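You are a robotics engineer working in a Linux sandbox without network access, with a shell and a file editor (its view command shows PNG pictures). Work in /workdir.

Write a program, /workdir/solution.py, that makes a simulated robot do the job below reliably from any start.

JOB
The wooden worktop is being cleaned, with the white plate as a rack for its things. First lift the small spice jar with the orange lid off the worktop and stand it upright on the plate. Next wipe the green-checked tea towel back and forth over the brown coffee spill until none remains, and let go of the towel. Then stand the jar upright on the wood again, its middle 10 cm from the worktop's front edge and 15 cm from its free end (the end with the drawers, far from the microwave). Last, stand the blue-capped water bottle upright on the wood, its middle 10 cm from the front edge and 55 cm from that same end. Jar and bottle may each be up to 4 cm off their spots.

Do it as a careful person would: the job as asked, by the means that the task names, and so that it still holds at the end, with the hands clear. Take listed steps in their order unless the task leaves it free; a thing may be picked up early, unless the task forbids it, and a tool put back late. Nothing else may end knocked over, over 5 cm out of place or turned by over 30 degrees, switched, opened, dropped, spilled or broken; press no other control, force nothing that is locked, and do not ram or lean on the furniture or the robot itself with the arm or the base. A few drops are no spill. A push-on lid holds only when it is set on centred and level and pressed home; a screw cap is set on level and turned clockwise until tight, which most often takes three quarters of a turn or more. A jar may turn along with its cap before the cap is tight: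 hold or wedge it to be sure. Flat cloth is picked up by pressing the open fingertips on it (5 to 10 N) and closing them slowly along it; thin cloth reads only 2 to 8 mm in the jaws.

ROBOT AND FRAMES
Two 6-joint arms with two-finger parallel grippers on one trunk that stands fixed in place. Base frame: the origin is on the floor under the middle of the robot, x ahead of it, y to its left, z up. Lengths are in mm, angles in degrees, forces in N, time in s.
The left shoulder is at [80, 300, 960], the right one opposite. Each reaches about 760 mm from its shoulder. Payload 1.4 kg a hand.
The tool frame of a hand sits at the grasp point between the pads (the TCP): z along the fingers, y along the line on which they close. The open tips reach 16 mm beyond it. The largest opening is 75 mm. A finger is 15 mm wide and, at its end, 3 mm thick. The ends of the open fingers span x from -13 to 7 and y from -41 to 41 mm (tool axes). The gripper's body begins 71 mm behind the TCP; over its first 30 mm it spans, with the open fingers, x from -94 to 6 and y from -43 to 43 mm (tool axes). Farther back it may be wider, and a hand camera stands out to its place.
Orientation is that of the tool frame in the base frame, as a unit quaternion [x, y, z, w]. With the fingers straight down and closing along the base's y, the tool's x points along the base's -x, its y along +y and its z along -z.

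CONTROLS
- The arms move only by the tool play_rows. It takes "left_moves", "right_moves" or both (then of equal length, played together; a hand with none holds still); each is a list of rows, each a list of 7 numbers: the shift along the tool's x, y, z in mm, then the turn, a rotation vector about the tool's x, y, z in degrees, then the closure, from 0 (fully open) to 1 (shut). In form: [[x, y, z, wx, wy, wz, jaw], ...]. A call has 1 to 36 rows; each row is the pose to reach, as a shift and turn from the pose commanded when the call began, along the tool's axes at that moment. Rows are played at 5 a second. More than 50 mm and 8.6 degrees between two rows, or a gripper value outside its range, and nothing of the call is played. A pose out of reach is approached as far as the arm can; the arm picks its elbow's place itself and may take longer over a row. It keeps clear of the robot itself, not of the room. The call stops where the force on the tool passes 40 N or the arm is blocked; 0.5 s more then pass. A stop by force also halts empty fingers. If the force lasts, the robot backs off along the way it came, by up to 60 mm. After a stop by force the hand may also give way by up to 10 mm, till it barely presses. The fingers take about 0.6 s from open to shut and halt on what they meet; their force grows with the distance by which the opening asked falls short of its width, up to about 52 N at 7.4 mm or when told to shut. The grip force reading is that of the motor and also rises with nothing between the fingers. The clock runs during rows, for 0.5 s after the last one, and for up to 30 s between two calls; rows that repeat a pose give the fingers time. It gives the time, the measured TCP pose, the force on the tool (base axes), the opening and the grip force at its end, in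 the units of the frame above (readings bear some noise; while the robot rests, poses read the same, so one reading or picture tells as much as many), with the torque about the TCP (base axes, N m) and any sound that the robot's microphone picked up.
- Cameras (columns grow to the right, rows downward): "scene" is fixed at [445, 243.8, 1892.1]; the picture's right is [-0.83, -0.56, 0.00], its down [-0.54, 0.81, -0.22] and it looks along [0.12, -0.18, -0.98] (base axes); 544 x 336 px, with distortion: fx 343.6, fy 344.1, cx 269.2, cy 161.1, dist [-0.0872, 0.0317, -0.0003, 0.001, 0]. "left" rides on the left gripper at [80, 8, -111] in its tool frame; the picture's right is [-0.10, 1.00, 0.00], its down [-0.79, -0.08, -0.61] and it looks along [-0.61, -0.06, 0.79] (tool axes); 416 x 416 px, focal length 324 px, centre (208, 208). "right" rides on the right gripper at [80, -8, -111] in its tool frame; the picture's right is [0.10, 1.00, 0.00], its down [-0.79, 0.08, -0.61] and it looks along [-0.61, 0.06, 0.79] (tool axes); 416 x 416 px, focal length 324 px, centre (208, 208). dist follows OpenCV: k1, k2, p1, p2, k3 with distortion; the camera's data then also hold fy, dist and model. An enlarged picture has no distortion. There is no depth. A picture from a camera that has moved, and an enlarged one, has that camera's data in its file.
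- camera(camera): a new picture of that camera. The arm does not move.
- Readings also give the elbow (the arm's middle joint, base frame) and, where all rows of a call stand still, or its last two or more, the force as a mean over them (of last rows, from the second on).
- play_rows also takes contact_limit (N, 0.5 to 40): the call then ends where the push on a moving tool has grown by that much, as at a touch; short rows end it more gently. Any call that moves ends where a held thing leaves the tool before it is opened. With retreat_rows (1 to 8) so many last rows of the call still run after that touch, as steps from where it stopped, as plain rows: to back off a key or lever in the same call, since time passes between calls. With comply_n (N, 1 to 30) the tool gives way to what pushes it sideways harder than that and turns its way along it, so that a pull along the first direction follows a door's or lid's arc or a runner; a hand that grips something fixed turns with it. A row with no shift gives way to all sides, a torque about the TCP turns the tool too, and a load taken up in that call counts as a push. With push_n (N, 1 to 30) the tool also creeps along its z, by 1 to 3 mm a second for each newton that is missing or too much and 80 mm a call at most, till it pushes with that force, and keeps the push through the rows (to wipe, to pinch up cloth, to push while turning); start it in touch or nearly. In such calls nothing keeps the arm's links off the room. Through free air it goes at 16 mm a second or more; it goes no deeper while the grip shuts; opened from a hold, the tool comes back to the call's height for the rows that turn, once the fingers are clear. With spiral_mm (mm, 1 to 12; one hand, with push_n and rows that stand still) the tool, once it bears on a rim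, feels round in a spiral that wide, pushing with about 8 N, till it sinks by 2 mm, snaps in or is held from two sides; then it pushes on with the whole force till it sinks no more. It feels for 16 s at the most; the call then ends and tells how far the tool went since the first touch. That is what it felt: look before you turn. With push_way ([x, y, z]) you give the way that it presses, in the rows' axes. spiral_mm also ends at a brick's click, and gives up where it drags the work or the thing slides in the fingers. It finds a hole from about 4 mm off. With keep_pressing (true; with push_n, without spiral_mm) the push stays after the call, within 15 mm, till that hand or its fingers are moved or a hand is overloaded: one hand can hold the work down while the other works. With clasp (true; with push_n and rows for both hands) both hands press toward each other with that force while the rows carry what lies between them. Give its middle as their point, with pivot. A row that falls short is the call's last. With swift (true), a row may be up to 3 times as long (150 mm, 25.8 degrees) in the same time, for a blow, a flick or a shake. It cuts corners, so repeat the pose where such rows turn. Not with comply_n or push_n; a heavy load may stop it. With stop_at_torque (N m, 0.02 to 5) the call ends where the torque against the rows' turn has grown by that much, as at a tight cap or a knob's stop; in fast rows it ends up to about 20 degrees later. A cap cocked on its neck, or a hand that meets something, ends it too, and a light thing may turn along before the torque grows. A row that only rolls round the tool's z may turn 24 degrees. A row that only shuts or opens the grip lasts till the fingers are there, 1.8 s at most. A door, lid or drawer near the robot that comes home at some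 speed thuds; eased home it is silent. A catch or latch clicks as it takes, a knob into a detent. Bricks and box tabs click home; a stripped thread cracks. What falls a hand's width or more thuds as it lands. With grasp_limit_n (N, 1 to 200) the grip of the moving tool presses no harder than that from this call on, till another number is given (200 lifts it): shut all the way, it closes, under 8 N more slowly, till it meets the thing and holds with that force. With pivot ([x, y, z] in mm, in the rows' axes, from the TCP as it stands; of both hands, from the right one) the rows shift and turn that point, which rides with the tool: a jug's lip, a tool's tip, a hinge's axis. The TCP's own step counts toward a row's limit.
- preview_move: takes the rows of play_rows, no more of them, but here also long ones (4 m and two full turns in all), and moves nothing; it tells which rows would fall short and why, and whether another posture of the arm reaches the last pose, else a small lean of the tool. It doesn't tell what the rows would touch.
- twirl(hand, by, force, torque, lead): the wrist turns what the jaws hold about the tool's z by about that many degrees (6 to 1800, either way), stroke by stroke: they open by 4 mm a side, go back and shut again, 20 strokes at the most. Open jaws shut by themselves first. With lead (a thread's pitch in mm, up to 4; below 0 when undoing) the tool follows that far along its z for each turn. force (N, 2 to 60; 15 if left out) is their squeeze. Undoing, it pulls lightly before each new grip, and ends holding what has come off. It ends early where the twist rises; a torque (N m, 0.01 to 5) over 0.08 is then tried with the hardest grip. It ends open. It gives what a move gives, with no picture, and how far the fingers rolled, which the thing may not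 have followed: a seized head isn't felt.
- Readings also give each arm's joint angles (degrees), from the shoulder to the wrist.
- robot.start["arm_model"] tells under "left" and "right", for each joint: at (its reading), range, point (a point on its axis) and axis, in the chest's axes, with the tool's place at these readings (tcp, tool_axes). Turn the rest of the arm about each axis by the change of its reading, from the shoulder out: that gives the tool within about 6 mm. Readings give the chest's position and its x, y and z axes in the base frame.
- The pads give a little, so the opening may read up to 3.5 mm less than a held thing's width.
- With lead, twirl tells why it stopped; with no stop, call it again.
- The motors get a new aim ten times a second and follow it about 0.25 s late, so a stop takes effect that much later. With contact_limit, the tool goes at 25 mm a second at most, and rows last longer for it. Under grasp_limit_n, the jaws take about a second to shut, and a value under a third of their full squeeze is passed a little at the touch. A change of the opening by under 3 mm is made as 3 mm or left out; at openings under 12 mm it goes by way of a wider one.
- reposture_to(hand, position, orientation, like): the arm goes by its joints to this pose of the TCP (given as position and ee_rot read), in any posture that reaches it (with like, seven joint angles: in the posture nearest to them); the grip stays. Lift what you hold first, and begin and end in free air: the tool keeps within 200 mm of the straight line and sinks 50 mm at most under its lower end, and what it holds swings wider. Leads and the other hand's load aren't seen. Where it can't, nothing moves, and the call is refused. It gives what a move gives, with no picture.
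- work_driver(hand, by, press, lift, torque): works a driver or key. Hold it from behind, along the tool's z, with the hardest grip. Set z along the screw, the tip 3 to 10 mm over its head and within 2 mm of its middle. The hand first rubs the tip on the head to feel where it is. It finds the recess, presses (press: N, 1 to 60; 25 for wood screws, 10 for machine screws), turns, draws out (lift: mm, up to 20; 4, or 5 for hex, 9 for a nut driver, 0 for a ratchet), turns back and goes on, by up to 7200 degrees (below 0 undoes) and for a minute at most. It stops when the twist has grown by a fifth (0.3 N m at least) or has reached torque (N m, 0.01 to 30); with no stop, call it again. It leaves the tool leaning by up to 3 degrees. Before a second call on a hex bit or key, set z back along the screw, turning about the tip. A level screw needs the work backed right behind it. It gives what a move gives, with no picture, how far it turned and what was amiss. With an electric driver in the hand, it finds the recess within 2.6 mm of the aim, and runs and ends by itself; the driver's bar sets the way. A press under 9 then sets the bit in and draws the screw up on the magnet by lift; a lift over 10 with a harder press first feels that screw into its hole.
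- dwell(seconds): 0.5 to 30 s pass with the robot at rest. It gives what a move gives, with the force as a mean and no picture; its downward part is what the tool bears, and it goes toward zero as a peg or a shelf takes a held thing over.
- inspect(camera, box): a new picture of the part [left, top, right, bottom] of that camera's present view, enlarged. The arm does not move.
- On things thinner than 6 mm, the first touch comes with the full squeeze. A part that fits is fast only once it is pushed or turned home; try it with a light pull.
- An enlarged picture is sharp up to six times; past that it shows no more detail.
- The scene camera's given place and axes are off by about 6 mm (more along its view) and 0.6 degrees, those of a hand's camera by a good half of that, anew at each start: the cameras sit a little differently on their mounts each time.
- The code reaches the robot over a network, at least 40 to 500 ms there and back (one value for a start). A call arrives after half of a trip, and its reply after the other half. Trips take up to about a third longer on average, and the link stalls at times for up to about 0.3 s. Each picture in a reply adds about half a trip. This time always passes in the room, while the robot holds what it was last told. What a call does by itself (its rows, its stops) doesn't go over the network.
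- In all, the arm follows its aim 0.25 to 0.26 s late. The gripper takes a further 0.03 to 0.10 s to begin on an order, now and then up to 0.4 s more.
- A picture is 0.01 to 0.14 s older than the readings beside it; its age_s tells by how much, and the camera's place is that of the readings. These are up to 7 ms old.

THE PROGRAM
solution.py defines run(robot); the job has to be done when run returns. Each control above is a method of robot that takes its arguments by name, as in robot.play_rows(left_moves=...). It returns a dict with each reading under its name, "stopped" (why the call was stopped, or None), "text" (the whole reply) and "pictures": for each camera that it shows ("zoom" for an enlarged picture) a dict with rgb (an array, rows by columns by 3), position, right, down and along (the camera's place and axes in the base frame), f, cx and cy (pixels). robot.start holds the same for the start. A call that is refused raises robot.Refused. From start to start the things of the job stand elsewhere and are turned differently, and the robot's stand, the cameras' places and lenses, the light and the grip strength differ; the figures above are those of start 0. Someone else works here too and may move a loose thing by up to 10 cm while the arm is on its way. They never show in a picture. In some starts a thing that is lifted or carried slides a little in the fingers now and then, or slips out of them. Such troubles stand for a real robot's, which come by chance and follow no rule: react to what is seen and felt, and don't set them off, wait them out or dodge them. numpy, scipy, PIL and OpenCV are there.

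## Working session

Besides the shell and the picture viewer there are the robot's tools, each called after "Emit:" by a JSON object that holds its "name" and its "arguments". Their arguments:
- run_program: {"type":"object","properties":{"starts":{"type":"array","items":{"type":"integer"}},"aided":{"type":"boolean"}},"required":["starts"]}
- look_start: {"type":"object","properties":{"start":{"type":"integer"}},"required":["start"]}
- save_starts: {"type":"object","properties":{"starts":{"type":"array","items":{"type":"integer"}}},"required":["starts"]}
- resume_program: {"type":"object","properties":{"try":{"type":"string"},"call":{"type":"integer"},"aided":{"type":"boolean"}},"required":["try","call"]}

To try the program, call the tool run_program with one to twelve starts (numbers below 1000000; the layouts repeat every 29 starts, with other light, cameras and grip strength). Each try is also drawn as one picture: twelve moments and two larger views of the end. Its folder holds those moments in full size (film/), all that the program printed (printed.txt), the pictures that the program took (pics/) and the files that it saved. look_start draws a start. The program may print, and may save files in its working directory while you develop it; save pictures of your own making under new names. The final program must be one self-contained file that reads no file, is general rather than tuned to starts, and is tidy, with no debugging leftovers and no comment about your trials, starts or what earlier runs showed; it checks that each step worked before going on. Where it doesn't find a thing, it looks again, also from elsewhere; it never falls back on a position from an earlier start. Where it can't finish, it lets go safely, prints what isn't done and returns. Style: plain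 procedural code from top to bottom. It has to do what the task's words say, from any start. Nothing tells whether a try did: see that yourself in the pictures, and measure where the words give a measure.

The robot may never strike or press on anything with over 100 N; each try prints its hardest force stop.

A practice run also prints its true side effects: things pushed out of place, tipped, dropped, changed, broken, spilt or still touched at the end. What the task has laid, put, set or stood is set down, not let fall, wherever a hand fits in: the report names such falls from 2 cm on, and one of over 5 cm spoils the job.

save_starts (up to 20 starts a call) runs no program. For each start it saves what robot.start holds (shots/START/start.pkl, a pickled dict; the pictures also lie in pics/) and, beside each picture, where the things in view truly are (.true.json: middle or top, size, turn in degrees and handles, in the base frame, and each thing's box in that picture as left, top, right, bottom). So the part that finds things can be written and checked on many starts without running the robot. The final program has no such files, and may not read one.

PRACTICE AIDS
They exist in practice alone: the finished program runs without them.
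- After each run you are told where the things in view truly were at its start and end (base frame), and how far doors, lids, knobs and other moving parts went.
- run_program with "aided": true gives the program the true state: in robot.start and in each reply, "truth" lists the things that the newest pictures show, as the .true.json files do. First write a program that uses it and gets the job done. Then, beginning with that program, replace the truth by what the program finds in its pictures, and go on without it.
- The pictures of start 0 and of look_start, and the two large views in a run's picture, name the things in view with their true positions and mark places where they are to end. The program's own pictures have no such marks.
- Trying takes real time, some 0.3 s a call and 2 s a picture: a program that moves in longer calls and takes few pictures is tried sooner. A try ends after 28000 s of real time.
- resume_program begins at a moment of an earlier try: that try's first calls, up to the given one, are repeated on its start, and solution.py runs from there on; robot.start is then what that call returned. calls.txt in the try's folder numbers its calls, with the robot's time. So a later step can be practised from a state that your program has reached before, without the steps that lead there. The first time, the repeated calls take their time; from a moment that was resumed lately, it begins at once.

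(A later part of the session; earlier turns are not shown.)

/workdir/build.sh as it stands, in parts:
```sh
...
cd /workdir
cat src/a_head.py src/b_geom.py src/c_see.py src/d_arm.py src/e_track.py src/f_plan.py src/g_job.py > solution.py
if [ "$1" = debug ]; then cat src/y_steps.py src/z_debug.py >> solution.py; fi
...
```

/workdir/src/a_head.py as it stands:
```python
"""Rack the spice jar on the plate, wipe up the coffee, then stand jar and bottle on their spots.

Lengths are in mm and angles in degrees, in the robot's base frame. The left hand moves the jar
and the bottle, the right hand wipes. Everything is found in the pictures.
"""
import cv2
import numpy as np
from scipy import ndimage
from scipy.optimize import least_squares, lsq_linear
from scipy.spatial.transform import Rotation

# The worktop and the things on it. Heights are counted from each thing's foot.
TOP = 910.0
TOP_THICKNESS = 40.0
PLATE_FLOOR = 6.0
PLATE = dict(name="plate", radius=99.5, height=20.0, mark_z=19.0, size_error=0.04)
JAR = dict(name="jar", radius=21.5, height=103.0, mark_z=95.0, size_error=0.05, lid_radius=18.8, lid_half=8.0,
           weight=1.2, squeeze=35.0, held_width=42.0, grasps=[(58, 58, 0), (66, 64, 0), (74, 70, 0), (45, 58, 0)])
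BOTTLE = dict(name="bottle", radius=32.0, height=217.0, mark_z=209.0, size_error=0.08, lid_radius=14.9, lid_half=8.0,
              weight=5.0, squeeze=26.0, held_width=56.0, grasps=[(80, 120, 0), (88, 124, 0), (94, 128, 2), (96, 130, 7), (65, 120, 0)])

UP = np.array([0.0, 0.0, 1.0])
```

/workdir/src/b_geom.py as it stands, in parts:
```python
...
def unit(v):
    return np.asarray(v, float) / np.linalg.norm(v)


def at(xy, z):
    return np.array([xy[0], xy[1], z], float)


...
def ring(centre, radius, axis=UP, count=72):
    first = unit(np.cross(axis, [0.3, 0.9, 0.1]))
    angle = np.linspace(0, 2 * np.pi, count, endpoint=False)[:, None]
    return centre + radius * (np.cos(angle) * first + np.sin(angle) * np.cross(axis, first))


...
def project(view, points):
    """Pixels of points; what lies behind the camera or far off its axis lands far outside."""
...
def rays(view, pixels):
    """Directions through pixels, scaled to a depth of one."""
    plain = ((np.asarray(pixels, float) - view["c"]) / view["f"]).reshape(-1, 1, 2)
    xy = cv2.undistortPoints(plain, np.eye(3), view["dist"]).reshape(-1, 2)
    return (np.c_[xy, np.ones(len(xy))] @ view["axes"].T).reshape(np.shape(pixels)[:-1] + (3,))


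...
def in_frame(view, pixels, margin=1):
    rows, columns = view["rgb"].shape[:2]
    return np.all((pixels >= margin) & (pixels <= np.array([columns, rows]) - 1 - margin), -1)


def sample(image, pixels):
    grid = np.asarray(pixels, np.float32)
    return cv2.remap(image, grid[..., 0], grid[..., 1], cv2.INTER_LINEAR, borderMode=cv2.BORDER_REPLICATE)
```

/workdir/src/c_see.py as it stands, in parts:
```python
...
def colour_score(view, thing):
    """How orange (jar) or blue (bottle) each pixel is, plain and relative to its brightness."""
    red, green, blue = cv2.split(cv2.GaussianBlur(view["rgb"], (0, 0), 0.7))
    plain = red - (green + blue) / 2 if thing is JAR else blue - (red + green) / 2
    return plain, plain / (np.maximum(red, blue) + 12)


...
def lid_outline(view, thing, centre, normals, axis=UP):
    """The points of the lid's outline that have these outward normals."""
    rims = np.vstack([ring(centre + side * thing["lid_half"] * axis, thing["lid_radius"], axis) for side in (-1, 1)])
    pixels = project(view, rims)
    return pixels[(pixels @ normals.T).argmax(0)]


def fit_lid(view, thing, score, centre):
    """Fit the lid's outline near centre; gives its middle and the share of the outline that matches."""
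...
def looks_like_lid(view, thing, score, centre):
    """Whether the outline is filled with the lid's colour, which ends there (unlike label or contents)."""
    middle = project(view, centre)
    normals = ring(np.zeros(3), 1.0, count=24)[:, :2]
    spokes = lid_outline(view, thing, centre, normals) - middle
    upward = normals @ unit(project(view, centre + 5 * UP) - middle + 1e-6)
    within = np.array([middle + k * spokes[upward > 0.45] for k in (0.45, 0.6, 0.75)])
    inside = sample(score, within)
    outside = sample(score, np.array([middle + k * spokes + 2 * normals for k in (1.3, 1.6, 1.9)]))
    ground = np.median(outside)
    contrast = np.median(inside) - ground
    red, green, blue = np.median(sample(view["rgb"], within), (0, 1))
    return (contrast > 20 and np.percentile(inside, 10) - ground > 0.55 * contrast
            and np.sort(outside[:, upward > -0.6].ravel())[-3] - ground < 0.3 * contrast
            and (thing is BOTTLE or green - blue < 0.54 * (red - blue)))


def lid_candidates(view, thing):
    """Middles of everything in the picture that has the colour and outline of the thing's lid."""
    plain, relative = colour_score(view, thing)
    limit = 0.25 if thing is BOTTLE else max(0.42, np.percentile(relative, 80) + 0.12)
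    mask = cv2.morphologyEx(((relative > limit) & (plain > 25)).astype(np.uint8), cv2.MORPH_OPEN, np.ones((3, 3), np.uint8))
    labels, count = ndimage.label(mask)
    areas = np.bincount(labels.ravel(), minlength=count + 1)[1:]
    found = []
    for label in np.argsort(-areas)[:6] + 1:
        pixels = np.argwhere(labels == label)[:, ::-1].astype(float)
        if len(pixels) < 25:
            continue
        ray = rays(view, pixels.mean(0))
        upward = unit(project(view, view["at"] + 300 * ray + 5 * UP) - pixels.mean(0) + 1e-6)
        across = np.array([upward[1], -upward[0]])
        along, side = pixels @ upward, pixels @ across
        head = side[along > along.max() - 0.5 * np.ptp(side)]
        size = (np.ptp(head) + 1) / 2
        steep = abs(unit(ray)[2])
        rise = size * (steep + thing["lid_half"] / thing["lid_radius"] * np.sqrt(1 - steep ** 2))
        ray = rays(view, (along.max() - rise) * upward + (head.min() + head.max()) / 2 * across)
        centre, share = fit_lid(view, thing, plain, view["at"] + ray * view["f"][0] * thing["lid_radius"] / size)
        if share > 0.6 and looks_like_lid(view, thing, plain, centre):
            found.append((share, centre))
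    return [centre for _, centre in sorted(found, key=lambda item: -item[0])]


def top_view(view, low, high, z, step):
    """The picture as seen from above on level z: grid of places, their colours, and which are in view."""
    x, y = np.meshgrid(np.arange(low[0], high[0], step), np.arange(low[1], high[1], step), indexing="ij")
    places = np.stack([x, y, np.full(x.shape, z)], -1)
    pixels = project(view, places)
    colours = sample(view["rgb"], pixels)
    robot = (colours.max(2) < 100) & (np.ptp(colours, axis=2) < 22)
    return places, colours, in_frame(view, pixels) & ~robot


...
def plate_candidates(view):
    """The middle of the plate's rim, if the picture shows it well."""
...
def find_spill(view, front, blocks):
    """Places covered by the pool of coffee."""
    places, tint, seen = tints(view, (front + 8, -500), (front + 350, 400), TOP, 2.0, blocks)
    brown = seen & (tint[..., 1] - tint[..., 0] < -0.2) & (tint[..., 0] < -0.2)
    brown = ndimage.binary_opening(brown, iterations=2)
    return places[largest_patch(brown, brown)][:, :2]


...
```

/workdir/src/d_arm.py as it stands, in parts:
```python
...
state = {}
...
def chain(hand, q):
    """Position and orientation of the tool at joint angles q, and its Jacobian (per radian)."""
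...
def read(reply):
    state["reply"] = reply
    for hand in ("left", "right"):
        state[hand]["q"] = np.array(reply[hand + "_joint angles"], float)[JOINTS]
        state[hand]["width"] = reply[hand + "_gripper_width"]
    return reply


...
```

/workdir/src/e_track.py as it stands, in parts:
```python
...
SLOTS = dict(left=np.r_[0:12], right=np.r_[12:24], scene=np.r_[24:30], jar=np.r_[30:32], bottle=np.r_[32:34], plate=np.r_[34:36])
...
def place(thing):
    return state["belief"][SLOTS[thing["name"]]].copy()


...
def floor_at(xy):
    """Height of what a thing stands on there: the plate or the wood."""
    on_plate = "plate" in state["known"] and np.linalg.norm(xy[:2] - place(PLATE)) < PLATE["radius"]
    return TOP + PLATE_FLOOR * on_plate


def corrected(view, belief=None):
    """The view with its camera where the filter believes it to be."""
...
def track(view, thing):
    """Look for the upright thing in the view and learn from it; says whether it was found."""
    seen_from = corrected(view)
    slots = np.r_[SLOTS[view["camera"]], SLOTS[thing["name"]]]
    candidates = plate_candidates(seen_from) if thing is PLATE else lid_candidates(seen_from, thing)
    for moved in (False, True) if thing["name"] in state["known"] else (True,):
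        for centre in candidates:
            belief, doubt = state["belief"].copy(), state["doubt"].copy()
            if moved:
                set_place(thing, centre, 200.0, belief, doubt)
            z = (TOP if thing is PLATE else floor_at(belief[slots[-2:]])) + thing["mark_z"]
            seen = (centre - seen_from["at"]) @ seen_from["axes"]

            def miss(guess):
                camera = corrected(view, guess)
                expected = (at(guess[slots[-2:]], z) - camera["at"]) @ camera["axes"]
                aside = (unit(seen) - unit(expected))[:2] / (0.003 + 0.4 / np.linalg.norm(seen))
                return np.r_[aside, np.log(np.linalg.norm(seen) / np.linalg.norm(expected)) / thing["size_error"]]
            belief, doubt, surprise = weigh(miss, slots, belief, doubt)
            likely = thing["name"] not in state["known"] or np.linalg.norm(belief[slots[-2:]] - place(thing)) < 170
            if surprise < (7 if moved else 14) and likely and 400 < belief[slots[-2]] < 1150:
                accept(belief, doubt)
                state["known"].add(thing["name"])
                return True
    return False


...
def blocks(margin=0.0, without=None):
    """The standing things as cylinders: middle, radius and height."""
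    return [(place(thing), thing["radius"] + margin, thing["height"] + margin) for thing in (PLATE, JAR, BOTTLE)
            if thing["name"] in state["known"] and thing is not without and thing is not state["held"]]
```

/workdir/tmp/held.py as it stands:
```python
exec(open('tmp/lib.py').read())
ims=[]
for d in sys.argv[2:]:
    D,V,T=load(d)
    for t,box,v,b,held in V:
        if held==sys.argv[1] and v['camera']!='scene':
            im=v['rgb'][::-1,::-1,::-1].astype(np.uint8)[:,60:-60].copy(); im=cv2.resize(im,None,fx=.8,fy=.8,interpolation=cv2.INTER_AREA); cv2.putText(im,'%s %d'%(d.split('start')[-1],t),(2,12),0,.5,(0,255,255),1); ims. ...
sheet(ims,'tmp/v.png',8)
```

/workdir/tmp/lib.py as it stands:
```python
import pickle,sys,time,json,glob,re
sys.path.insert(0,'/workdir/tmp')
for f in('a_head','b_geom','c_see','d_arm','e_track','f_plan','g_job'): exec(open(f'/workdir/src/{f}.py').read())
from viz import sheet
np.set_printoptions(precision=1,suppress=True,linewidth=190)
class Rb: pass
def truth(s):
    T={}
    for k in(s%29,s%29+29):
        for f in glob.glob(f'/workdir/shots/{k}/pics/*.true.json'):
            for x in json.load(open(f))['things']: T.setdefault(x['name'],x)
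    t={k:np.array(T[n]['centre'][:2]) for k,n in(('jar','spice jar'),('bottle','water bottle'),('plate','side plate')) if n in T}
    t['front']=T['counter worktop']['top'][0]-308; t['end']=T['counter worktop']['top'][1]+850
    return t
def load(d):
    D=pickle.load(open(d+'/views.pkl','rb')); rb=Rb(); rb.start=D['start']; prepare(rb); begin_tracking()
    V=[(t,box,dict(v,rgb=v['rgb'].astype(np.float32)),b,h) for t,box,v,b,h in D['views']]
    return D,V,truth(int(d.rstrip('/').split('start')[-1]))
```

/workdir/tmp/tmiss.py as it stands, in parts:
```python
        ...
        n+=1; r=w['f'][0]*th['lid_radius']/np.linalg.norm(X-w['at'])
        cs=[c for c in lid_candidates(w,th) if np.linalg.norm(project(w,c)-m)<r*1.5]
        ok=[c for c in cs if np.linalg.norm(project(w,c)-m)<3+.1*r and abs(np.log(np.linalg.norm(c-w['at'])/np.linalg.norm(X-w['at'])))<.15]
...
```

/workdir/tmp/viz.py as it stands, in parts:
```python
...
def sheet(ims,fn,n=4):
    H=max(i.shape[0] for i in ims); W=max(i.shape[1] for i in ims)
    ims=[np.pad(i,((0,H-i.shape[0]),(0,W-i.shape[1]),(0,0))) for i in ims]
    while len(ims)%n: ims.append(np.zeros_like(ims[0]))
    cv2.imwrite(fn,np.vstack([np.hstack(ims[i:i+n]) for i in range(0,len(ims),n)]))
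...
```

View /workdir/tmp/v.png

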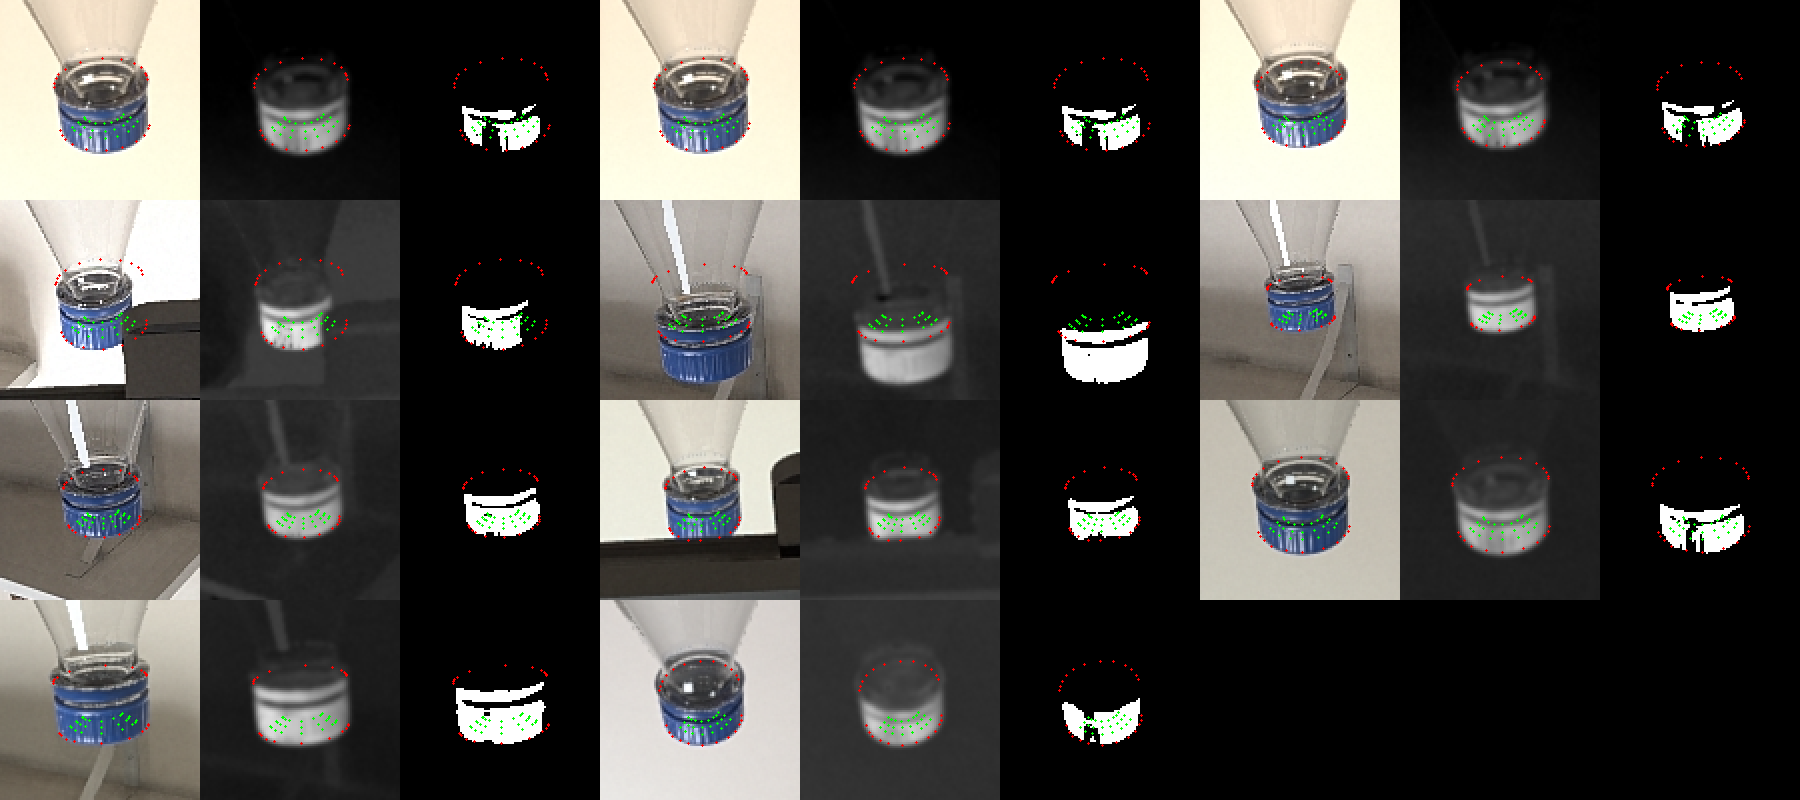

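```bash
cd /workdir && python3 - <<'EOF'
s=open('src/c_see.py').read()
old=s[s.index('def lid_candidates(view, thing):'):s.index('def top_view(')]
new='''def lid_guesses(view, thing, mask):
    """Rough middles of lids that would fill the upper ends of the mask's largest patches."""
    labels, count = ndimage.label(mask)
    areas = np.bincount(labels.ravel(), minlength=count + 1)[1:]
    guesses = []
    for label in np.argsort(-areas)[:6] + 1:
        pixels = np.argwhere(labels == label)[:, ::-1].astype(float)
        if len(pixels) < 25:
            continue
        ray = rays(view, pixels.mean(0))
        upward = unit(project(view, view["at"] + 300 * ray + 5 * UP) - pixels.mean(0) + 1e-6)
        across = np.array([upward[1], -upward[0]])
        along, side = pixels @ upward, pixels @ across
        head = side[along > along.max() - 0.5 * np.ptp(side) - 1]
        size = (np.ptp(head) + 1) / 2
        steep = abs(unit(ray)[2])
        rise = size * (steep + thing["lid_half"] / thing["lid_radius"] * np.sqrt(1 - steep ** 2))
        ray = rays(view, (along.max() - rise) * upward + (head.min() + head.max()) / 2 * across)
        guesses.append(view["at"] + ray * view["f"][0] * thing["lid_radius"] / size)
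    return guesses


def lid_candidates(view, thing, expected=None):
    """Middles of everything in the picture that has the colour and outline of the thing's lid."""
    plain, relative = colour_score(view, thing)
    limit = 0.25 if thing is BOTTLE else max(0.42, np.percentile(relative, 80) + 0.12)
    mask = ndimage.binary_opening((relative > limit) & (plain > 25), np.ones((3, 3)))
    guesses = lid_guesses(view, thing, mask)
    if thing is BOTTLE:
        guesses += lid_guesses(view, thing, ndimage.binary_closing(mask, np.ones((3, 3)), iterations=4))
    if expected is not None and in_frame(view, project(view, expected)):
        guesses.append(expected)
    fits = sorted((fit_lid(view, thing, plain, guess) for guess in guesses), key=lambda fit: -fit[1])
    return [centre for centre, share in fits if share > 0.6 and looks_like_lid(view, thing, plain, centre)]


'''
s=s.replace(old,new); open('src/c_see.py','w').write(s)
s=open('src/e_track.py').read()
s=s.replace('''    candidates = plate_candidates(seen_from) if thing is PLATE else lid_candidates(seen_from, thing)
    for moved in (False, True) if thing["name"] in state["known"] else (True,):
''','''    known = thing["name"] in state["known"]
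    expected = at(place(thing), floor_at(place(thing)) + thing["mark_z"]) if known else None
    candidates = plate_candidates(seen_from) if thing is PLATE else lid_candidates(seen_from, thing, expected)
    for moved in (False, True) if known else (True,):
''').replace('''likely = thing["name"] not in state["known"] or np''','''likely = not known or np''').replace('''                expected = (at(guess[slots[-2:]], z) - camera["at"]) @ camera["axes"]
                aside = (unit(seen) - unit(expected))[:2] / (0.003 + 0.4 / np.linalg.norm(seen))
                return np.r_[aside, np.log(np.linalg.norm(seen) / np.linalg.norm(expected)) / thing["size_error"]]''','''                due = (at(guess[slots[-2:]], z) - camera["at"]) @ camera["axes"]
                aside = (unit(seen) - unit(due))[:2] / (0.003 + 0.4 / np.linalg.norm(seen))
                return np.r_[aside, np.log(np.linalg.norm(seen) / np.linalg.norm(due)) / thing["size_error"]]''')
open('src/e_track.py','w').write(s)
s=open('tmp/tmiss.py').read().replace("lid_candidates(w,th)","lid_candidates(w,th,X)"); open('tmp/tmiss.py','w').write(s)
EOF
time python3 tmp/tmiss.py bottle runs/012_start*
cat > tmp/t5.py <<'EOF'
exec(open('tmp/lib.py').read())
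D,V,T=load('runs/012_start3'); ims=[]
for t,box,v,b,held in V[:7]:
    w=corrected(v,V[14][3]); X=at(T['jar'],TOP+95); cs=lid_candidates(w,JAR)
    print(t,v['camera'],[c-X for c in cs], project(w,X), [project(w,c) for c in cs])
    im=v['rgb'][:,:,::-1].astype(np.uint8).copy()
    for c in cs: cv2.circle(im,tuple(project(w,c).astype(int)),14,(0,0,255),1)
    cv2.circle(im,tuple(project(w,X).astype(int)),2,(255,0,0),-1); ims.append(im)
sheet(ims[1:7],'tmp/v2.png',3)
EOF
python3 tmp/t5.py
```

```text
36 missed of 187
0.0 scene [array([28.8, 47.3, -8.8])] [190.6 146. ] [array([190.2, 145.4])]
8.7 scene [array([23.6, 38.9, -7.1])] [190.6 146. ] [array([190.3, 145.4])]
8.7 left [] [123.  187.7] []
11.8 left [] [-12.4 173.4] []
14.8 left [] [124.8 134.3] []
17.9 left [array([ 0.3,  6.1, -0.2])] [259.6  87.6] [array([265.5,  86.1])]
19.9 scene [array([26. , 42.7, -8. ])] [190.6 146. ] [array([190.3, 145.5])]
real	0m23.735s
user	0m23.276s
sys	0m0.624s
```

View /workdir/tmp/v2.png

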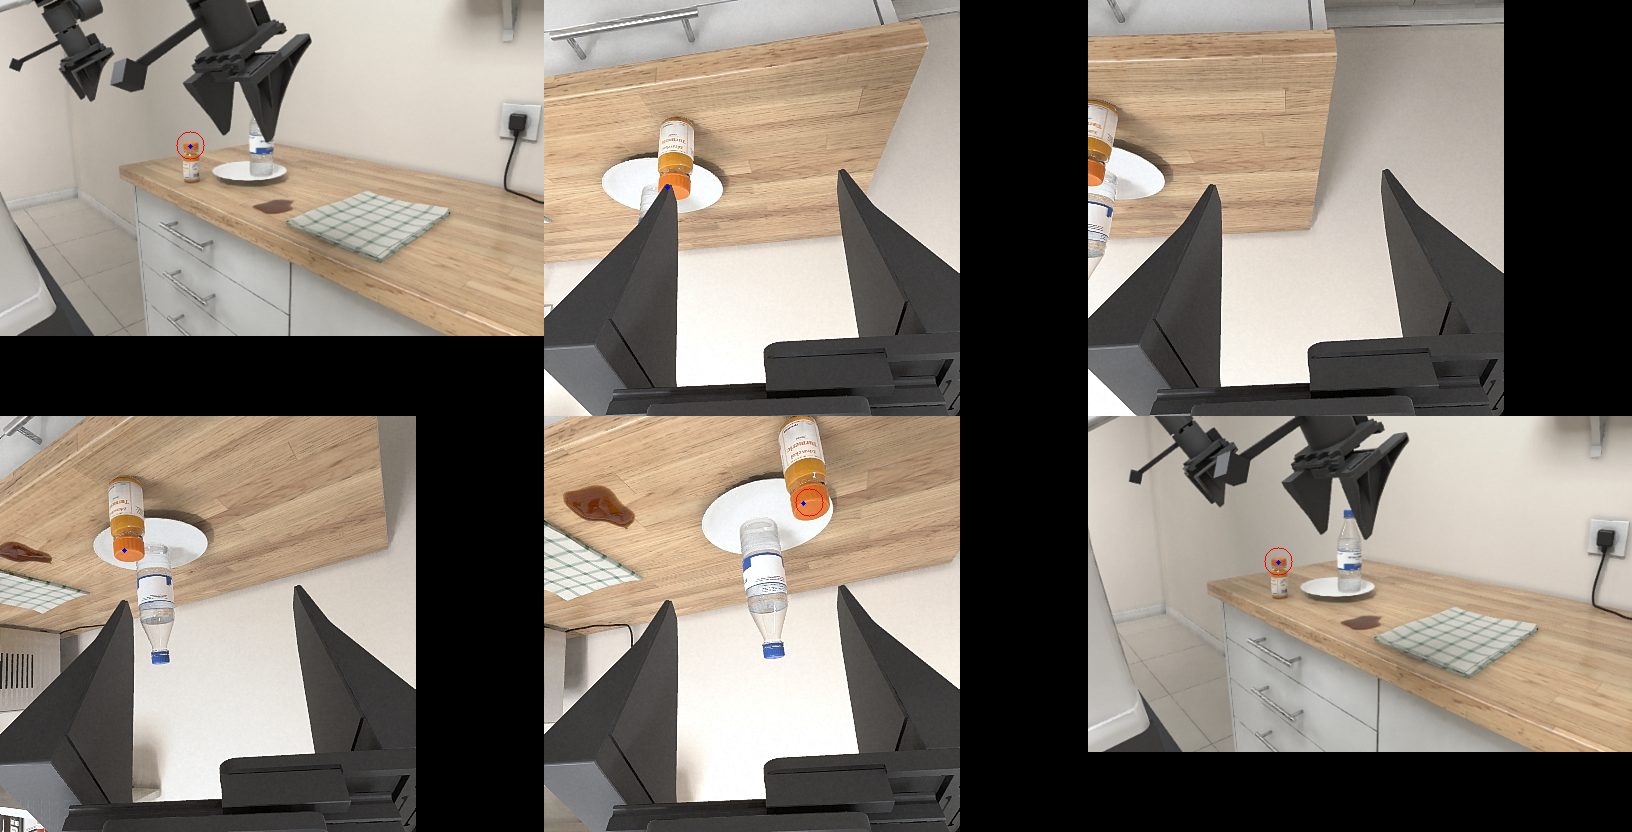

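```bash
cd /workdir && cat > tmp/t5.py <<'EOF'
exec(open('tmp/lib.py').read())
D,V,T=load('runs/012_start3'); ims=[]
for t,box,v,b,held in V[2:6]:
    w=corrected(v,V[14][3]); X=at(T['jar'],TOP+95)
    plain,rel=colour_score(w,JAR); limit=max(0.42, np.percentile(rel, 80) + 0.12); mask=ndimage.binary_opening((rel > limit) & (plain > 25), np.ones((3, 3)))
    print(t,limit)
    for g in lid_guesses(w,JAR,mask)+[X]:
        c,sh=fit_lid(w,JAR,plain,g)
        m=project(w,c)
        normals = ring(np.zeros(3), 1.0, count=24)[:, :2]
        spokes = lid_outline(w, JAR, c, normals) - m
        upward = normals @ unit(project(w, c + 5 * UP) - m + 1e-6)
        within = np.array([m + k * spokes[upward > 0.45] for k in (0.45, 0.6, 0.75)])
        inside=sample(plain,within); outside = sample(plain, np.array([m + k * spokes + 2 * normals for k in (1.3, 1.6, 1.9)]))
        print('  ',g-X,c-X,round(sh,2),looks_like_lid(w,JAR,plain,c),'in',np.percentile(inside,[10,50]),'out',np.median(outside),np.sort(outside[:,upward>-.6].ravel())[-3],np.median(sample(w["rgb"], within), (0, 1)))
    ims.append(np.dstack([mask*255]*3).astype(np.uint8)); ims.append(np.clip(np.dstack([plain*1.5]*3),0,255).astype(np.uint8))
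sheet(ims,'tmp/v2.png',4)
EOF
python3 tmp/t5.py; python3 tmp/tmiss.py jar runs/012_start*
```

```text
8.7 0.42
   [-5.5 10.7 -0.8] [ 3.1  7.5 -2.3] 0.77 False in [ 2.9 66.5] out -1.2255538 6.1655006 [166.8 116.6  82.3]
   [0. 0. 0.] [ 3.1  7.5 -2.3] 0.77 False in [ 2.9 66.8] out -1.0858309 6.172626 [166.9 116.7  82.4]
11.8 0.42
   [ 361.7 -205.  -192. ] [13.1  1.7 -8.1] 0.45 False in [121.4 125.2] out 40.242847 127.18237 [238.2 142.9  81.3]
   [ 106.9  -48.7 -112.4] [ 314.1 -173.7 -240.8] 0.55 False in [66.1 75.8] out 25.505497 103.92291 [152.7 102.2  54.3]
   [0. 0. 0.] [0. 0. 0.] 0.0 False in [122.7 125.3] out 60.90917 126.86821 [238.7 143.7  81. ]
14.8 0.42
   [-1.9  7.9 -0.4] [ 5.8  1.1 -3.1] 1.0 False in [118.  119.2] out 2.5390804 46.20573 [221.5 132.8  71.7]
   [ -58.4 -113.9  -19.1] [ -58.4 -113.9  -19.1] 0.0 False in [34.3 42.6] out 47.997726 51.0828 [100.4  67.4  55.1]
   [ 353.4 -688.9 -329.8] [ 353.4 -688.9 -329.8] 0.0 False in [45.1 49.4] out 47.495102 57.505928 [93.7 53.2 33.4]
   [0. 0. 0.] [ 5.9  1.  -3.2] 1.0 False in [118.  119.2] out 2.5390804 46.20573 [221.5 132.8  71.7]
17.9 0.42
   [-3.9  6.3  1.6] [ 0.3  6.1 -0.2] 1.0 True in [124.3 128.3] out 38.108376 44.813423 [228.1 130.6  68.6]
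   [-166.2 -106.5   68.1] [-166.2 -106.5   68.1] 0.0 False in [55.  62.6] out 50.420982 55.589626 [120.4  72.7  50. ]
   [0. 0. 0.] [ 0.3  6.1 -0.3] 1.0 True in [124.3 128.3] out 38.039978 44.824005 [228.1 130.6  68.6]
24 missed of 130
```

View /workdir/tmp/v.png

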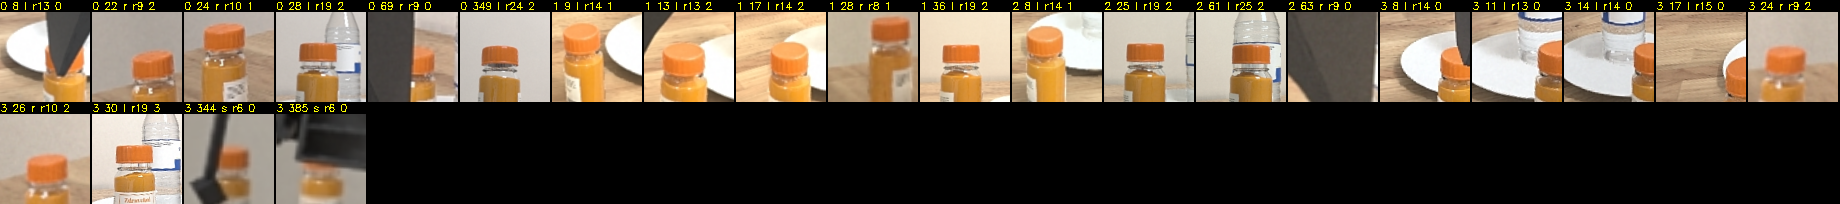

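```bash
cd /workdir && sed -i 's/- ground < 0.3 \* contrast/- ground < 0.45 * contrast/' src/c_see.py && python3 tmp/held.py jar runs/012_start* && cp tmp/v.png tmp/v2.png && python3 tmp/held.py bottle runs/012_start*
```

```text
(no output)
```

View /workdir/tmp/v2.png

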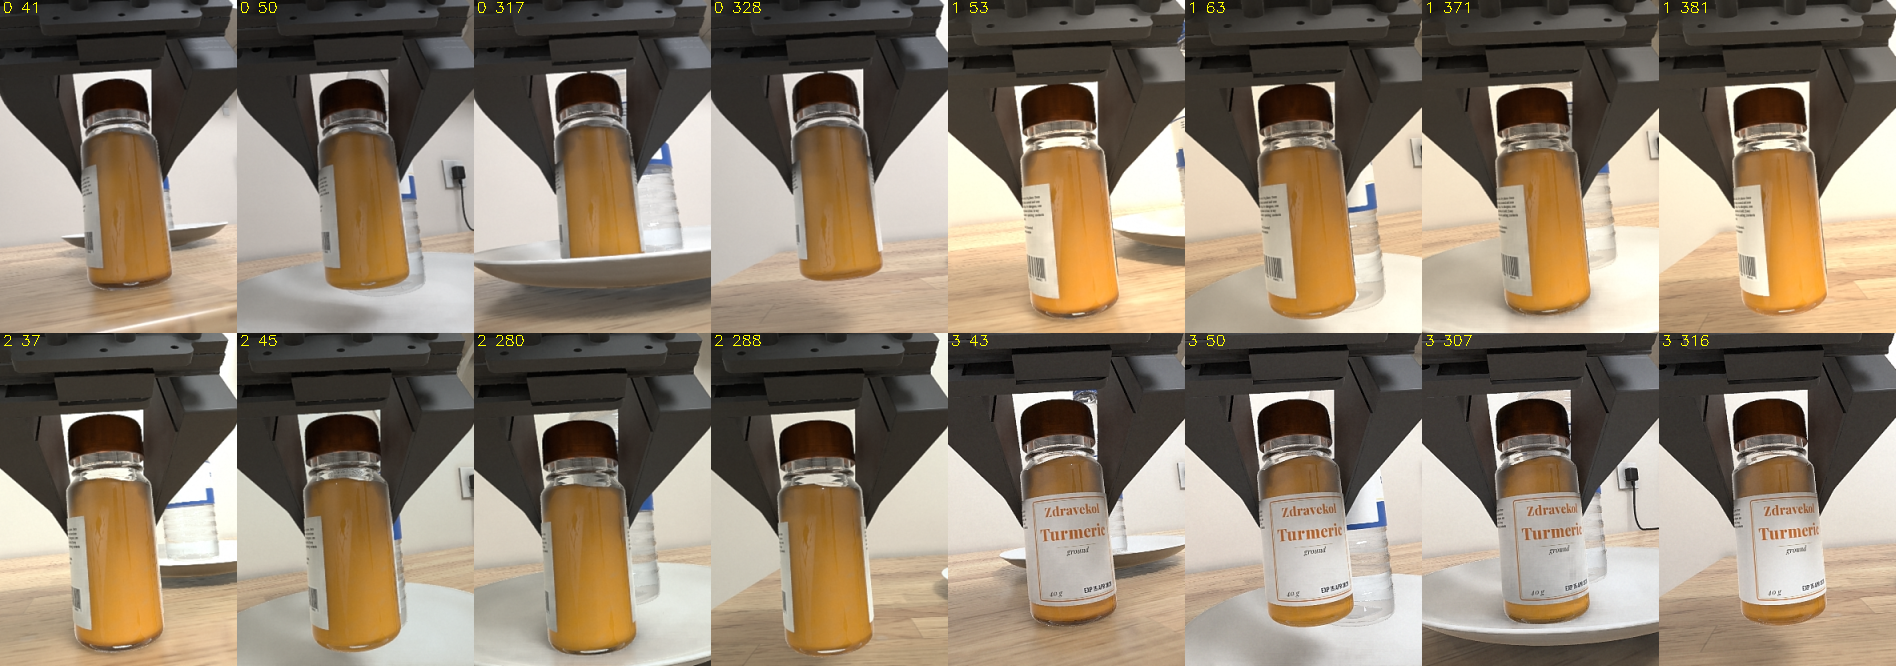

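View /workdir/tmp/v.png

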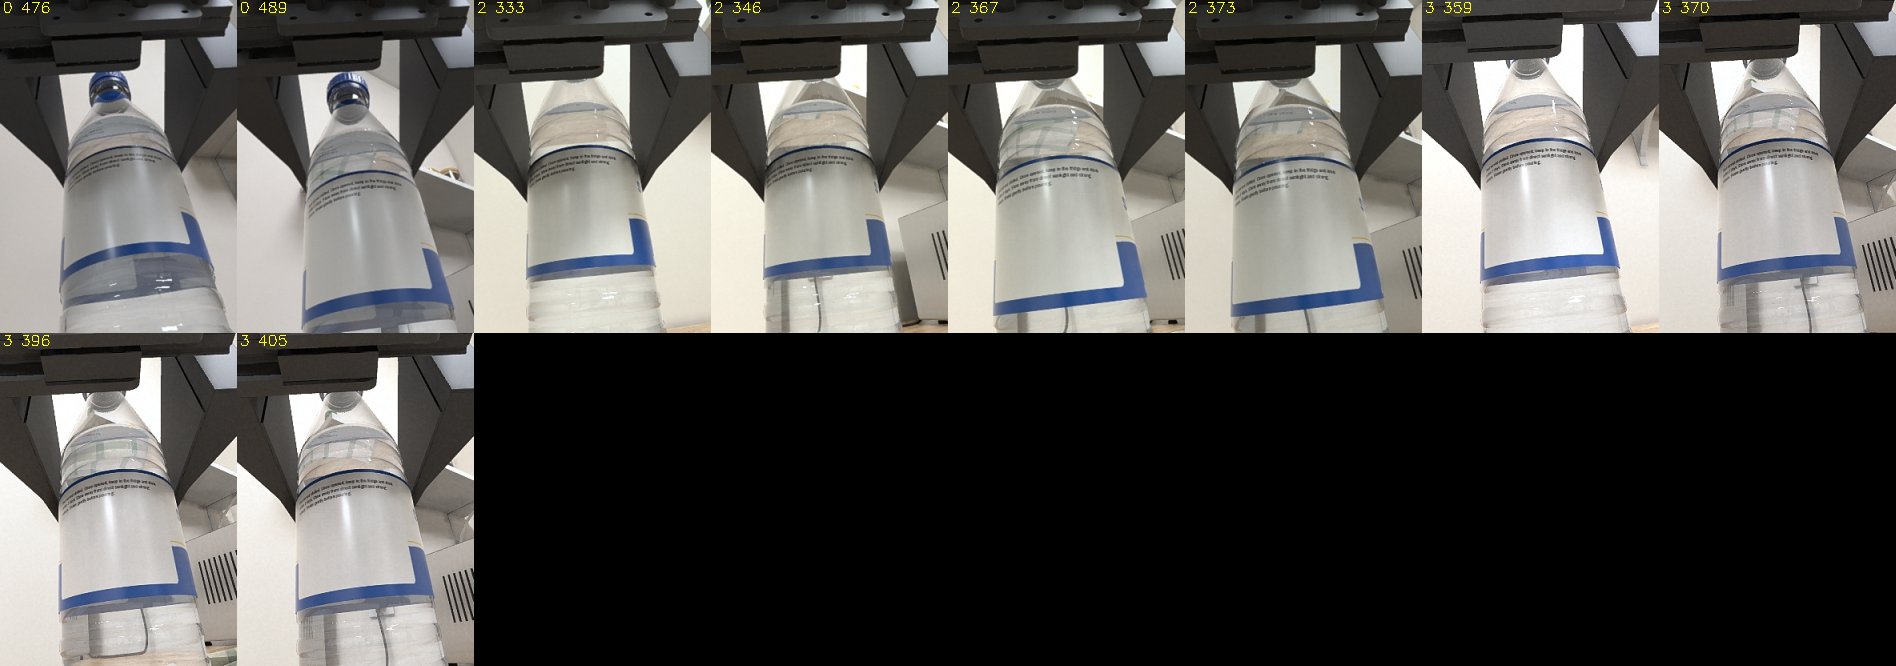

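```bash
cd /workdir && cat >> src/c_see.py <<'EOF'


def stripes_of(view, thing, foot, axis):
    """How the colours change, millimetre by millimetre, up the near side of a held thing."""
    side = unit(np.cross(axis, view["at"] - foot))
    angle = np.radians(np.arange(-45, 46, 5))[:, None]
    around = thing["radius"] * (np.cos(angle) * np.cross(side, axis) + np.sin(angle) * side)
    pixels = project(view, foot + np.arange(*thing["printed"])[:, None, None] * axis + around)
    colours = np.log(sample(cv2.GaussianBlur(view["rgb"], (0, 0), 1.0), pixels) + 20)
    change = ndimage.gaussian_filter1d(colours, 1.5, axis=0, order=1)
    return np.clip(change, -0.06, 0.06) * in_frame(view, pixels, 6)[..., None]


def slide_between(before, after):
    """By how many millimetres the stripes have moved down; zero unless they match clearly better so."""
    padded = np.pad(before, ((0, 35), (0, 0), (0, 0)))
    match = np.array([(padded[slide:slide + len(after)] * after).sum() for slide in range(35)])
    return int(match.argmax()) if match.max() > 1.3 * match[0] else 0
EOF
python3 - <<'EOF'
s=open('src/a_head.py').read()
s=s.replace("held_width=42.0, grasps","held_width=42.0, printed=(-5, 100),\n           grasps").replace("held_width=56.0, grasps","held_width=56.0, printed=(45, 140),\n              grasps")
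open('src/a_head.py','w').write(s)
EOF
cat > tmp/tslide.py <<'EOF'
exec(open('tmp/lib.py').read())
ims=[]
for d in sys.argv[1:]:
    D,V,T=load(d); last=None
    for t,box,v,b,held in V:
        if not held or v['camera']=='scene': last=None if not held else last; continue
        th=JAR if held=='jar' else BOTTLE; state['belief']=b; state['known']={'plate'}; h=v['camera']
        p,R,_=chain(h,v['q']+b[SLOTS[h][:6]])
        if last is None: foot=R.T@(at(place(th),floor_at(place(th)))-p); ax=R.T@UP
        s=stripes_of(corrected(v,b),th,p+R@foot,R@ax)
        if last is None: last=s
        else:
            padded=np.pad(last,((0,35),(0,0),(0,0))); m=np.array([(padded[k:k+len(s)]*s).sum() for k in range(35)])/np.sqrt((s*s).sum()*(last*last).sum())
            print(d,t,held,slide_between(last,s),'m0 %.2f max %.2f at %d, best beyond 5: %.2f'%(m[0],m.max(),m.argmax(),m[6:].max()))
        ims.append(cv2.resize(np.clip(128+s[::-1]*2000,0,255).astype(np.uint8),(60,300),interpolation=cv2.INTER_NEAREST))
sheet(ims,'tmp/v.png',26)
EOF
python3 tmp/tslide.py runs/012_start*
```

```text
runs/012_start0 50.0 jar 0 m0 0.83 max 0.83 at 0, best beyond 5: 0.10
runs/012_start0 328.9 jar 0 m0 0.64 max 0.64 at 0, best beyond 5: 0.09
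runs/012_start0 489.9 bottle 13 m0 -0.06 max 0.48 at 13, best beyond 5: 0.48
runs/012_start1 63.2 jar 0 m0 0.88 max 0.88 at 0, best beyond 5: 0.09
runs/012_start1 381.5 jar 0 m0 0.76 max 0.80 at 1, best beyond 5: 0.10
runs/012_start2 45.1 jar 0 m0 0.81 max 0.81 at 0, best beyond 5: 0.06
runs/012_start2 288.7 jar 0 m0 0.82 max 0.82 at 0, best beyond 5: 0.18
runs/012_start2 346.8 bottle 0 m0 0.85 max 0.85 at 0, best beyond 5: -0.02
runs/012_start2 373.9 bottle 0 m0 0.92 max 0.92 at 0, best beyond 5: 0.04
runs/012_start3 50.1 jar 0 m0 0.86 max 0.86 at 0, best beyond 5: 0.16
runs/012_start3 316.7 jar 0 m0 0.82 max 0.82 at 0, best beyond 5: 0.17
runs/012_start3 370.4 bottle 0 m0 0.86 max 0.86 at 0, best beyond 5: 0.02
runs/012_start3 405.3 bottle 0 m0 0.87 max 0.87 at 0, best beyond 5: 0.05
```

```bash
cd /workdir && cat > tmp/tspill.py <<'EOF'
exec(open('tmp/lib.py').read())
for d in sys.argv[1:]:
    D,V,T=load(d); n=11; b=V[9][3]; state['belief']=b; state['known']={'jar','bottle','plate'}
    print(d,T['front'],T['end'])
    for t,box,v,_,held in V[:10]:
        p=find_spill(corrected(v,b),D['front'],blocks(12))
        print('  ',t,v['camera'],len(p),*( (p.min(0)-[T['front'],T['end']],p.max(0)-[T['front'],T['end']]) if len(p) else ()))
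EOF
python3 tmp/tspill.py runs/012_start*; grep -h "< pinch_point" runs/012_start*/log.txt
```

```text
runs/012_start0 530.0 480.0
   0.0 scene 1147 [  67.6 -612. ] [ 155.6 -544. ]
   8.4 scene 1154 [  67.6 -612. ] [ 155.6 -544. ]
   8.4 left 0
   11.1 left 0
   13.9 left 622 [  63.6 -606. ] [ 151.6 -544. ]
   16.7 left 1193 [  67.6 -618. ] [ 157.6 -548. ]
   18.5 scene 1143 [  67.6 -612. ] [ 155.6 -544. ]
   18.5 right 1207 [  77.6 -616. ] [ 169.6 -546. ]
   22.5 right 0
   24.7 right 71 [ 133.6 -552. ] [ 157.6 -534. ]
runs/012_start1 530.0 480.0
   0.0 scene 1175 [  54.6 -606. ] [ 142.6 -538. ]
   9.8 scene 1178 [  54.6 -606. ] [ 142.6 -538. ]
   9.8 left 254 [  92.6 -580. ] [ 144.6 -544. ]
   13.5 left 0
   17.1 left 384 [  66.6 -606. ] [ 140.6 -556. ]
   20.9 left 1269 [  58.6 -616. ] [ 150.6 -546. ]
   23.5 scene 1177 [  54.6 -606. ] [ 142.6 -538. ]
   23.5 right 1056 [  44.6 -616. ] [ 126.6 -550. ]
   28.9 right 189 [  94.6 -570. ] [ 146.6 -544. ]
   32.0 right 0
runs/012_start2 480.0 530.0
   0.0 scene 1174 [  55.7 -610. ] [ 145.7 -542. ]
   8.0 scene 1161 [  57.7 -610. ] [ 145.7 -542. ]
   8.0 left 248 [  93.7 -582. ] [ 145.7 -546. ]
   10.3 left 0
   12.8 left 674 [  49.7 -600. ] [ 121.7 -542. ]
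   15.3 left 1256 [  55.7 -618. ] [ 147.7 -548. ]
   16.9 scene 1138 [  55.7 -610. ] [ 143.7 -542. ]
   16.9 right 1122 [  49.7 -620. ] [ 137.7 -554. ]
   20.5 right 613 [  57.7 -596. ] [ 143.7 -550. ]
   22.4 right 0
runs/012_start3 480.0 480.0
   0.0 scene 0
   8.7 scene 0
   8.7 left 0
   11.8 left 0
   14.8 left 753 [  72.4 -610. ] [ 158.4 -544. ]
   17.9 left 1292 [  74.4 -620. ] [ 166.4 -548. ]
   19.9 scene 0
   19.9 right 1030 [  50.4 -618. ] [ 132.4 -554. ]
   24.2 right 0
   26.6 right 0
  76.6 < pinch_point [ 610.6 -235. ]
  79.1 < pinch_point [ 613.6 -232. ]
  97.7 < pinch_point [ 608.6 -229. ]
 101.1 < pinch_point [ 623.6 -265. ]
 103.6 < pinch_point [ 614.6 -232. ]
 106.1 < pinch_point [ 617.6 -229. ]
  69.8 < pinch_point [ 558.7 -181. ]
  71.8 < pinch_point [ 561.7 -181. ]
  78.4 < pinch_point [ 579.4 -226. ]
  81.0 < pinch_point [ 582.4 -223. ]
```

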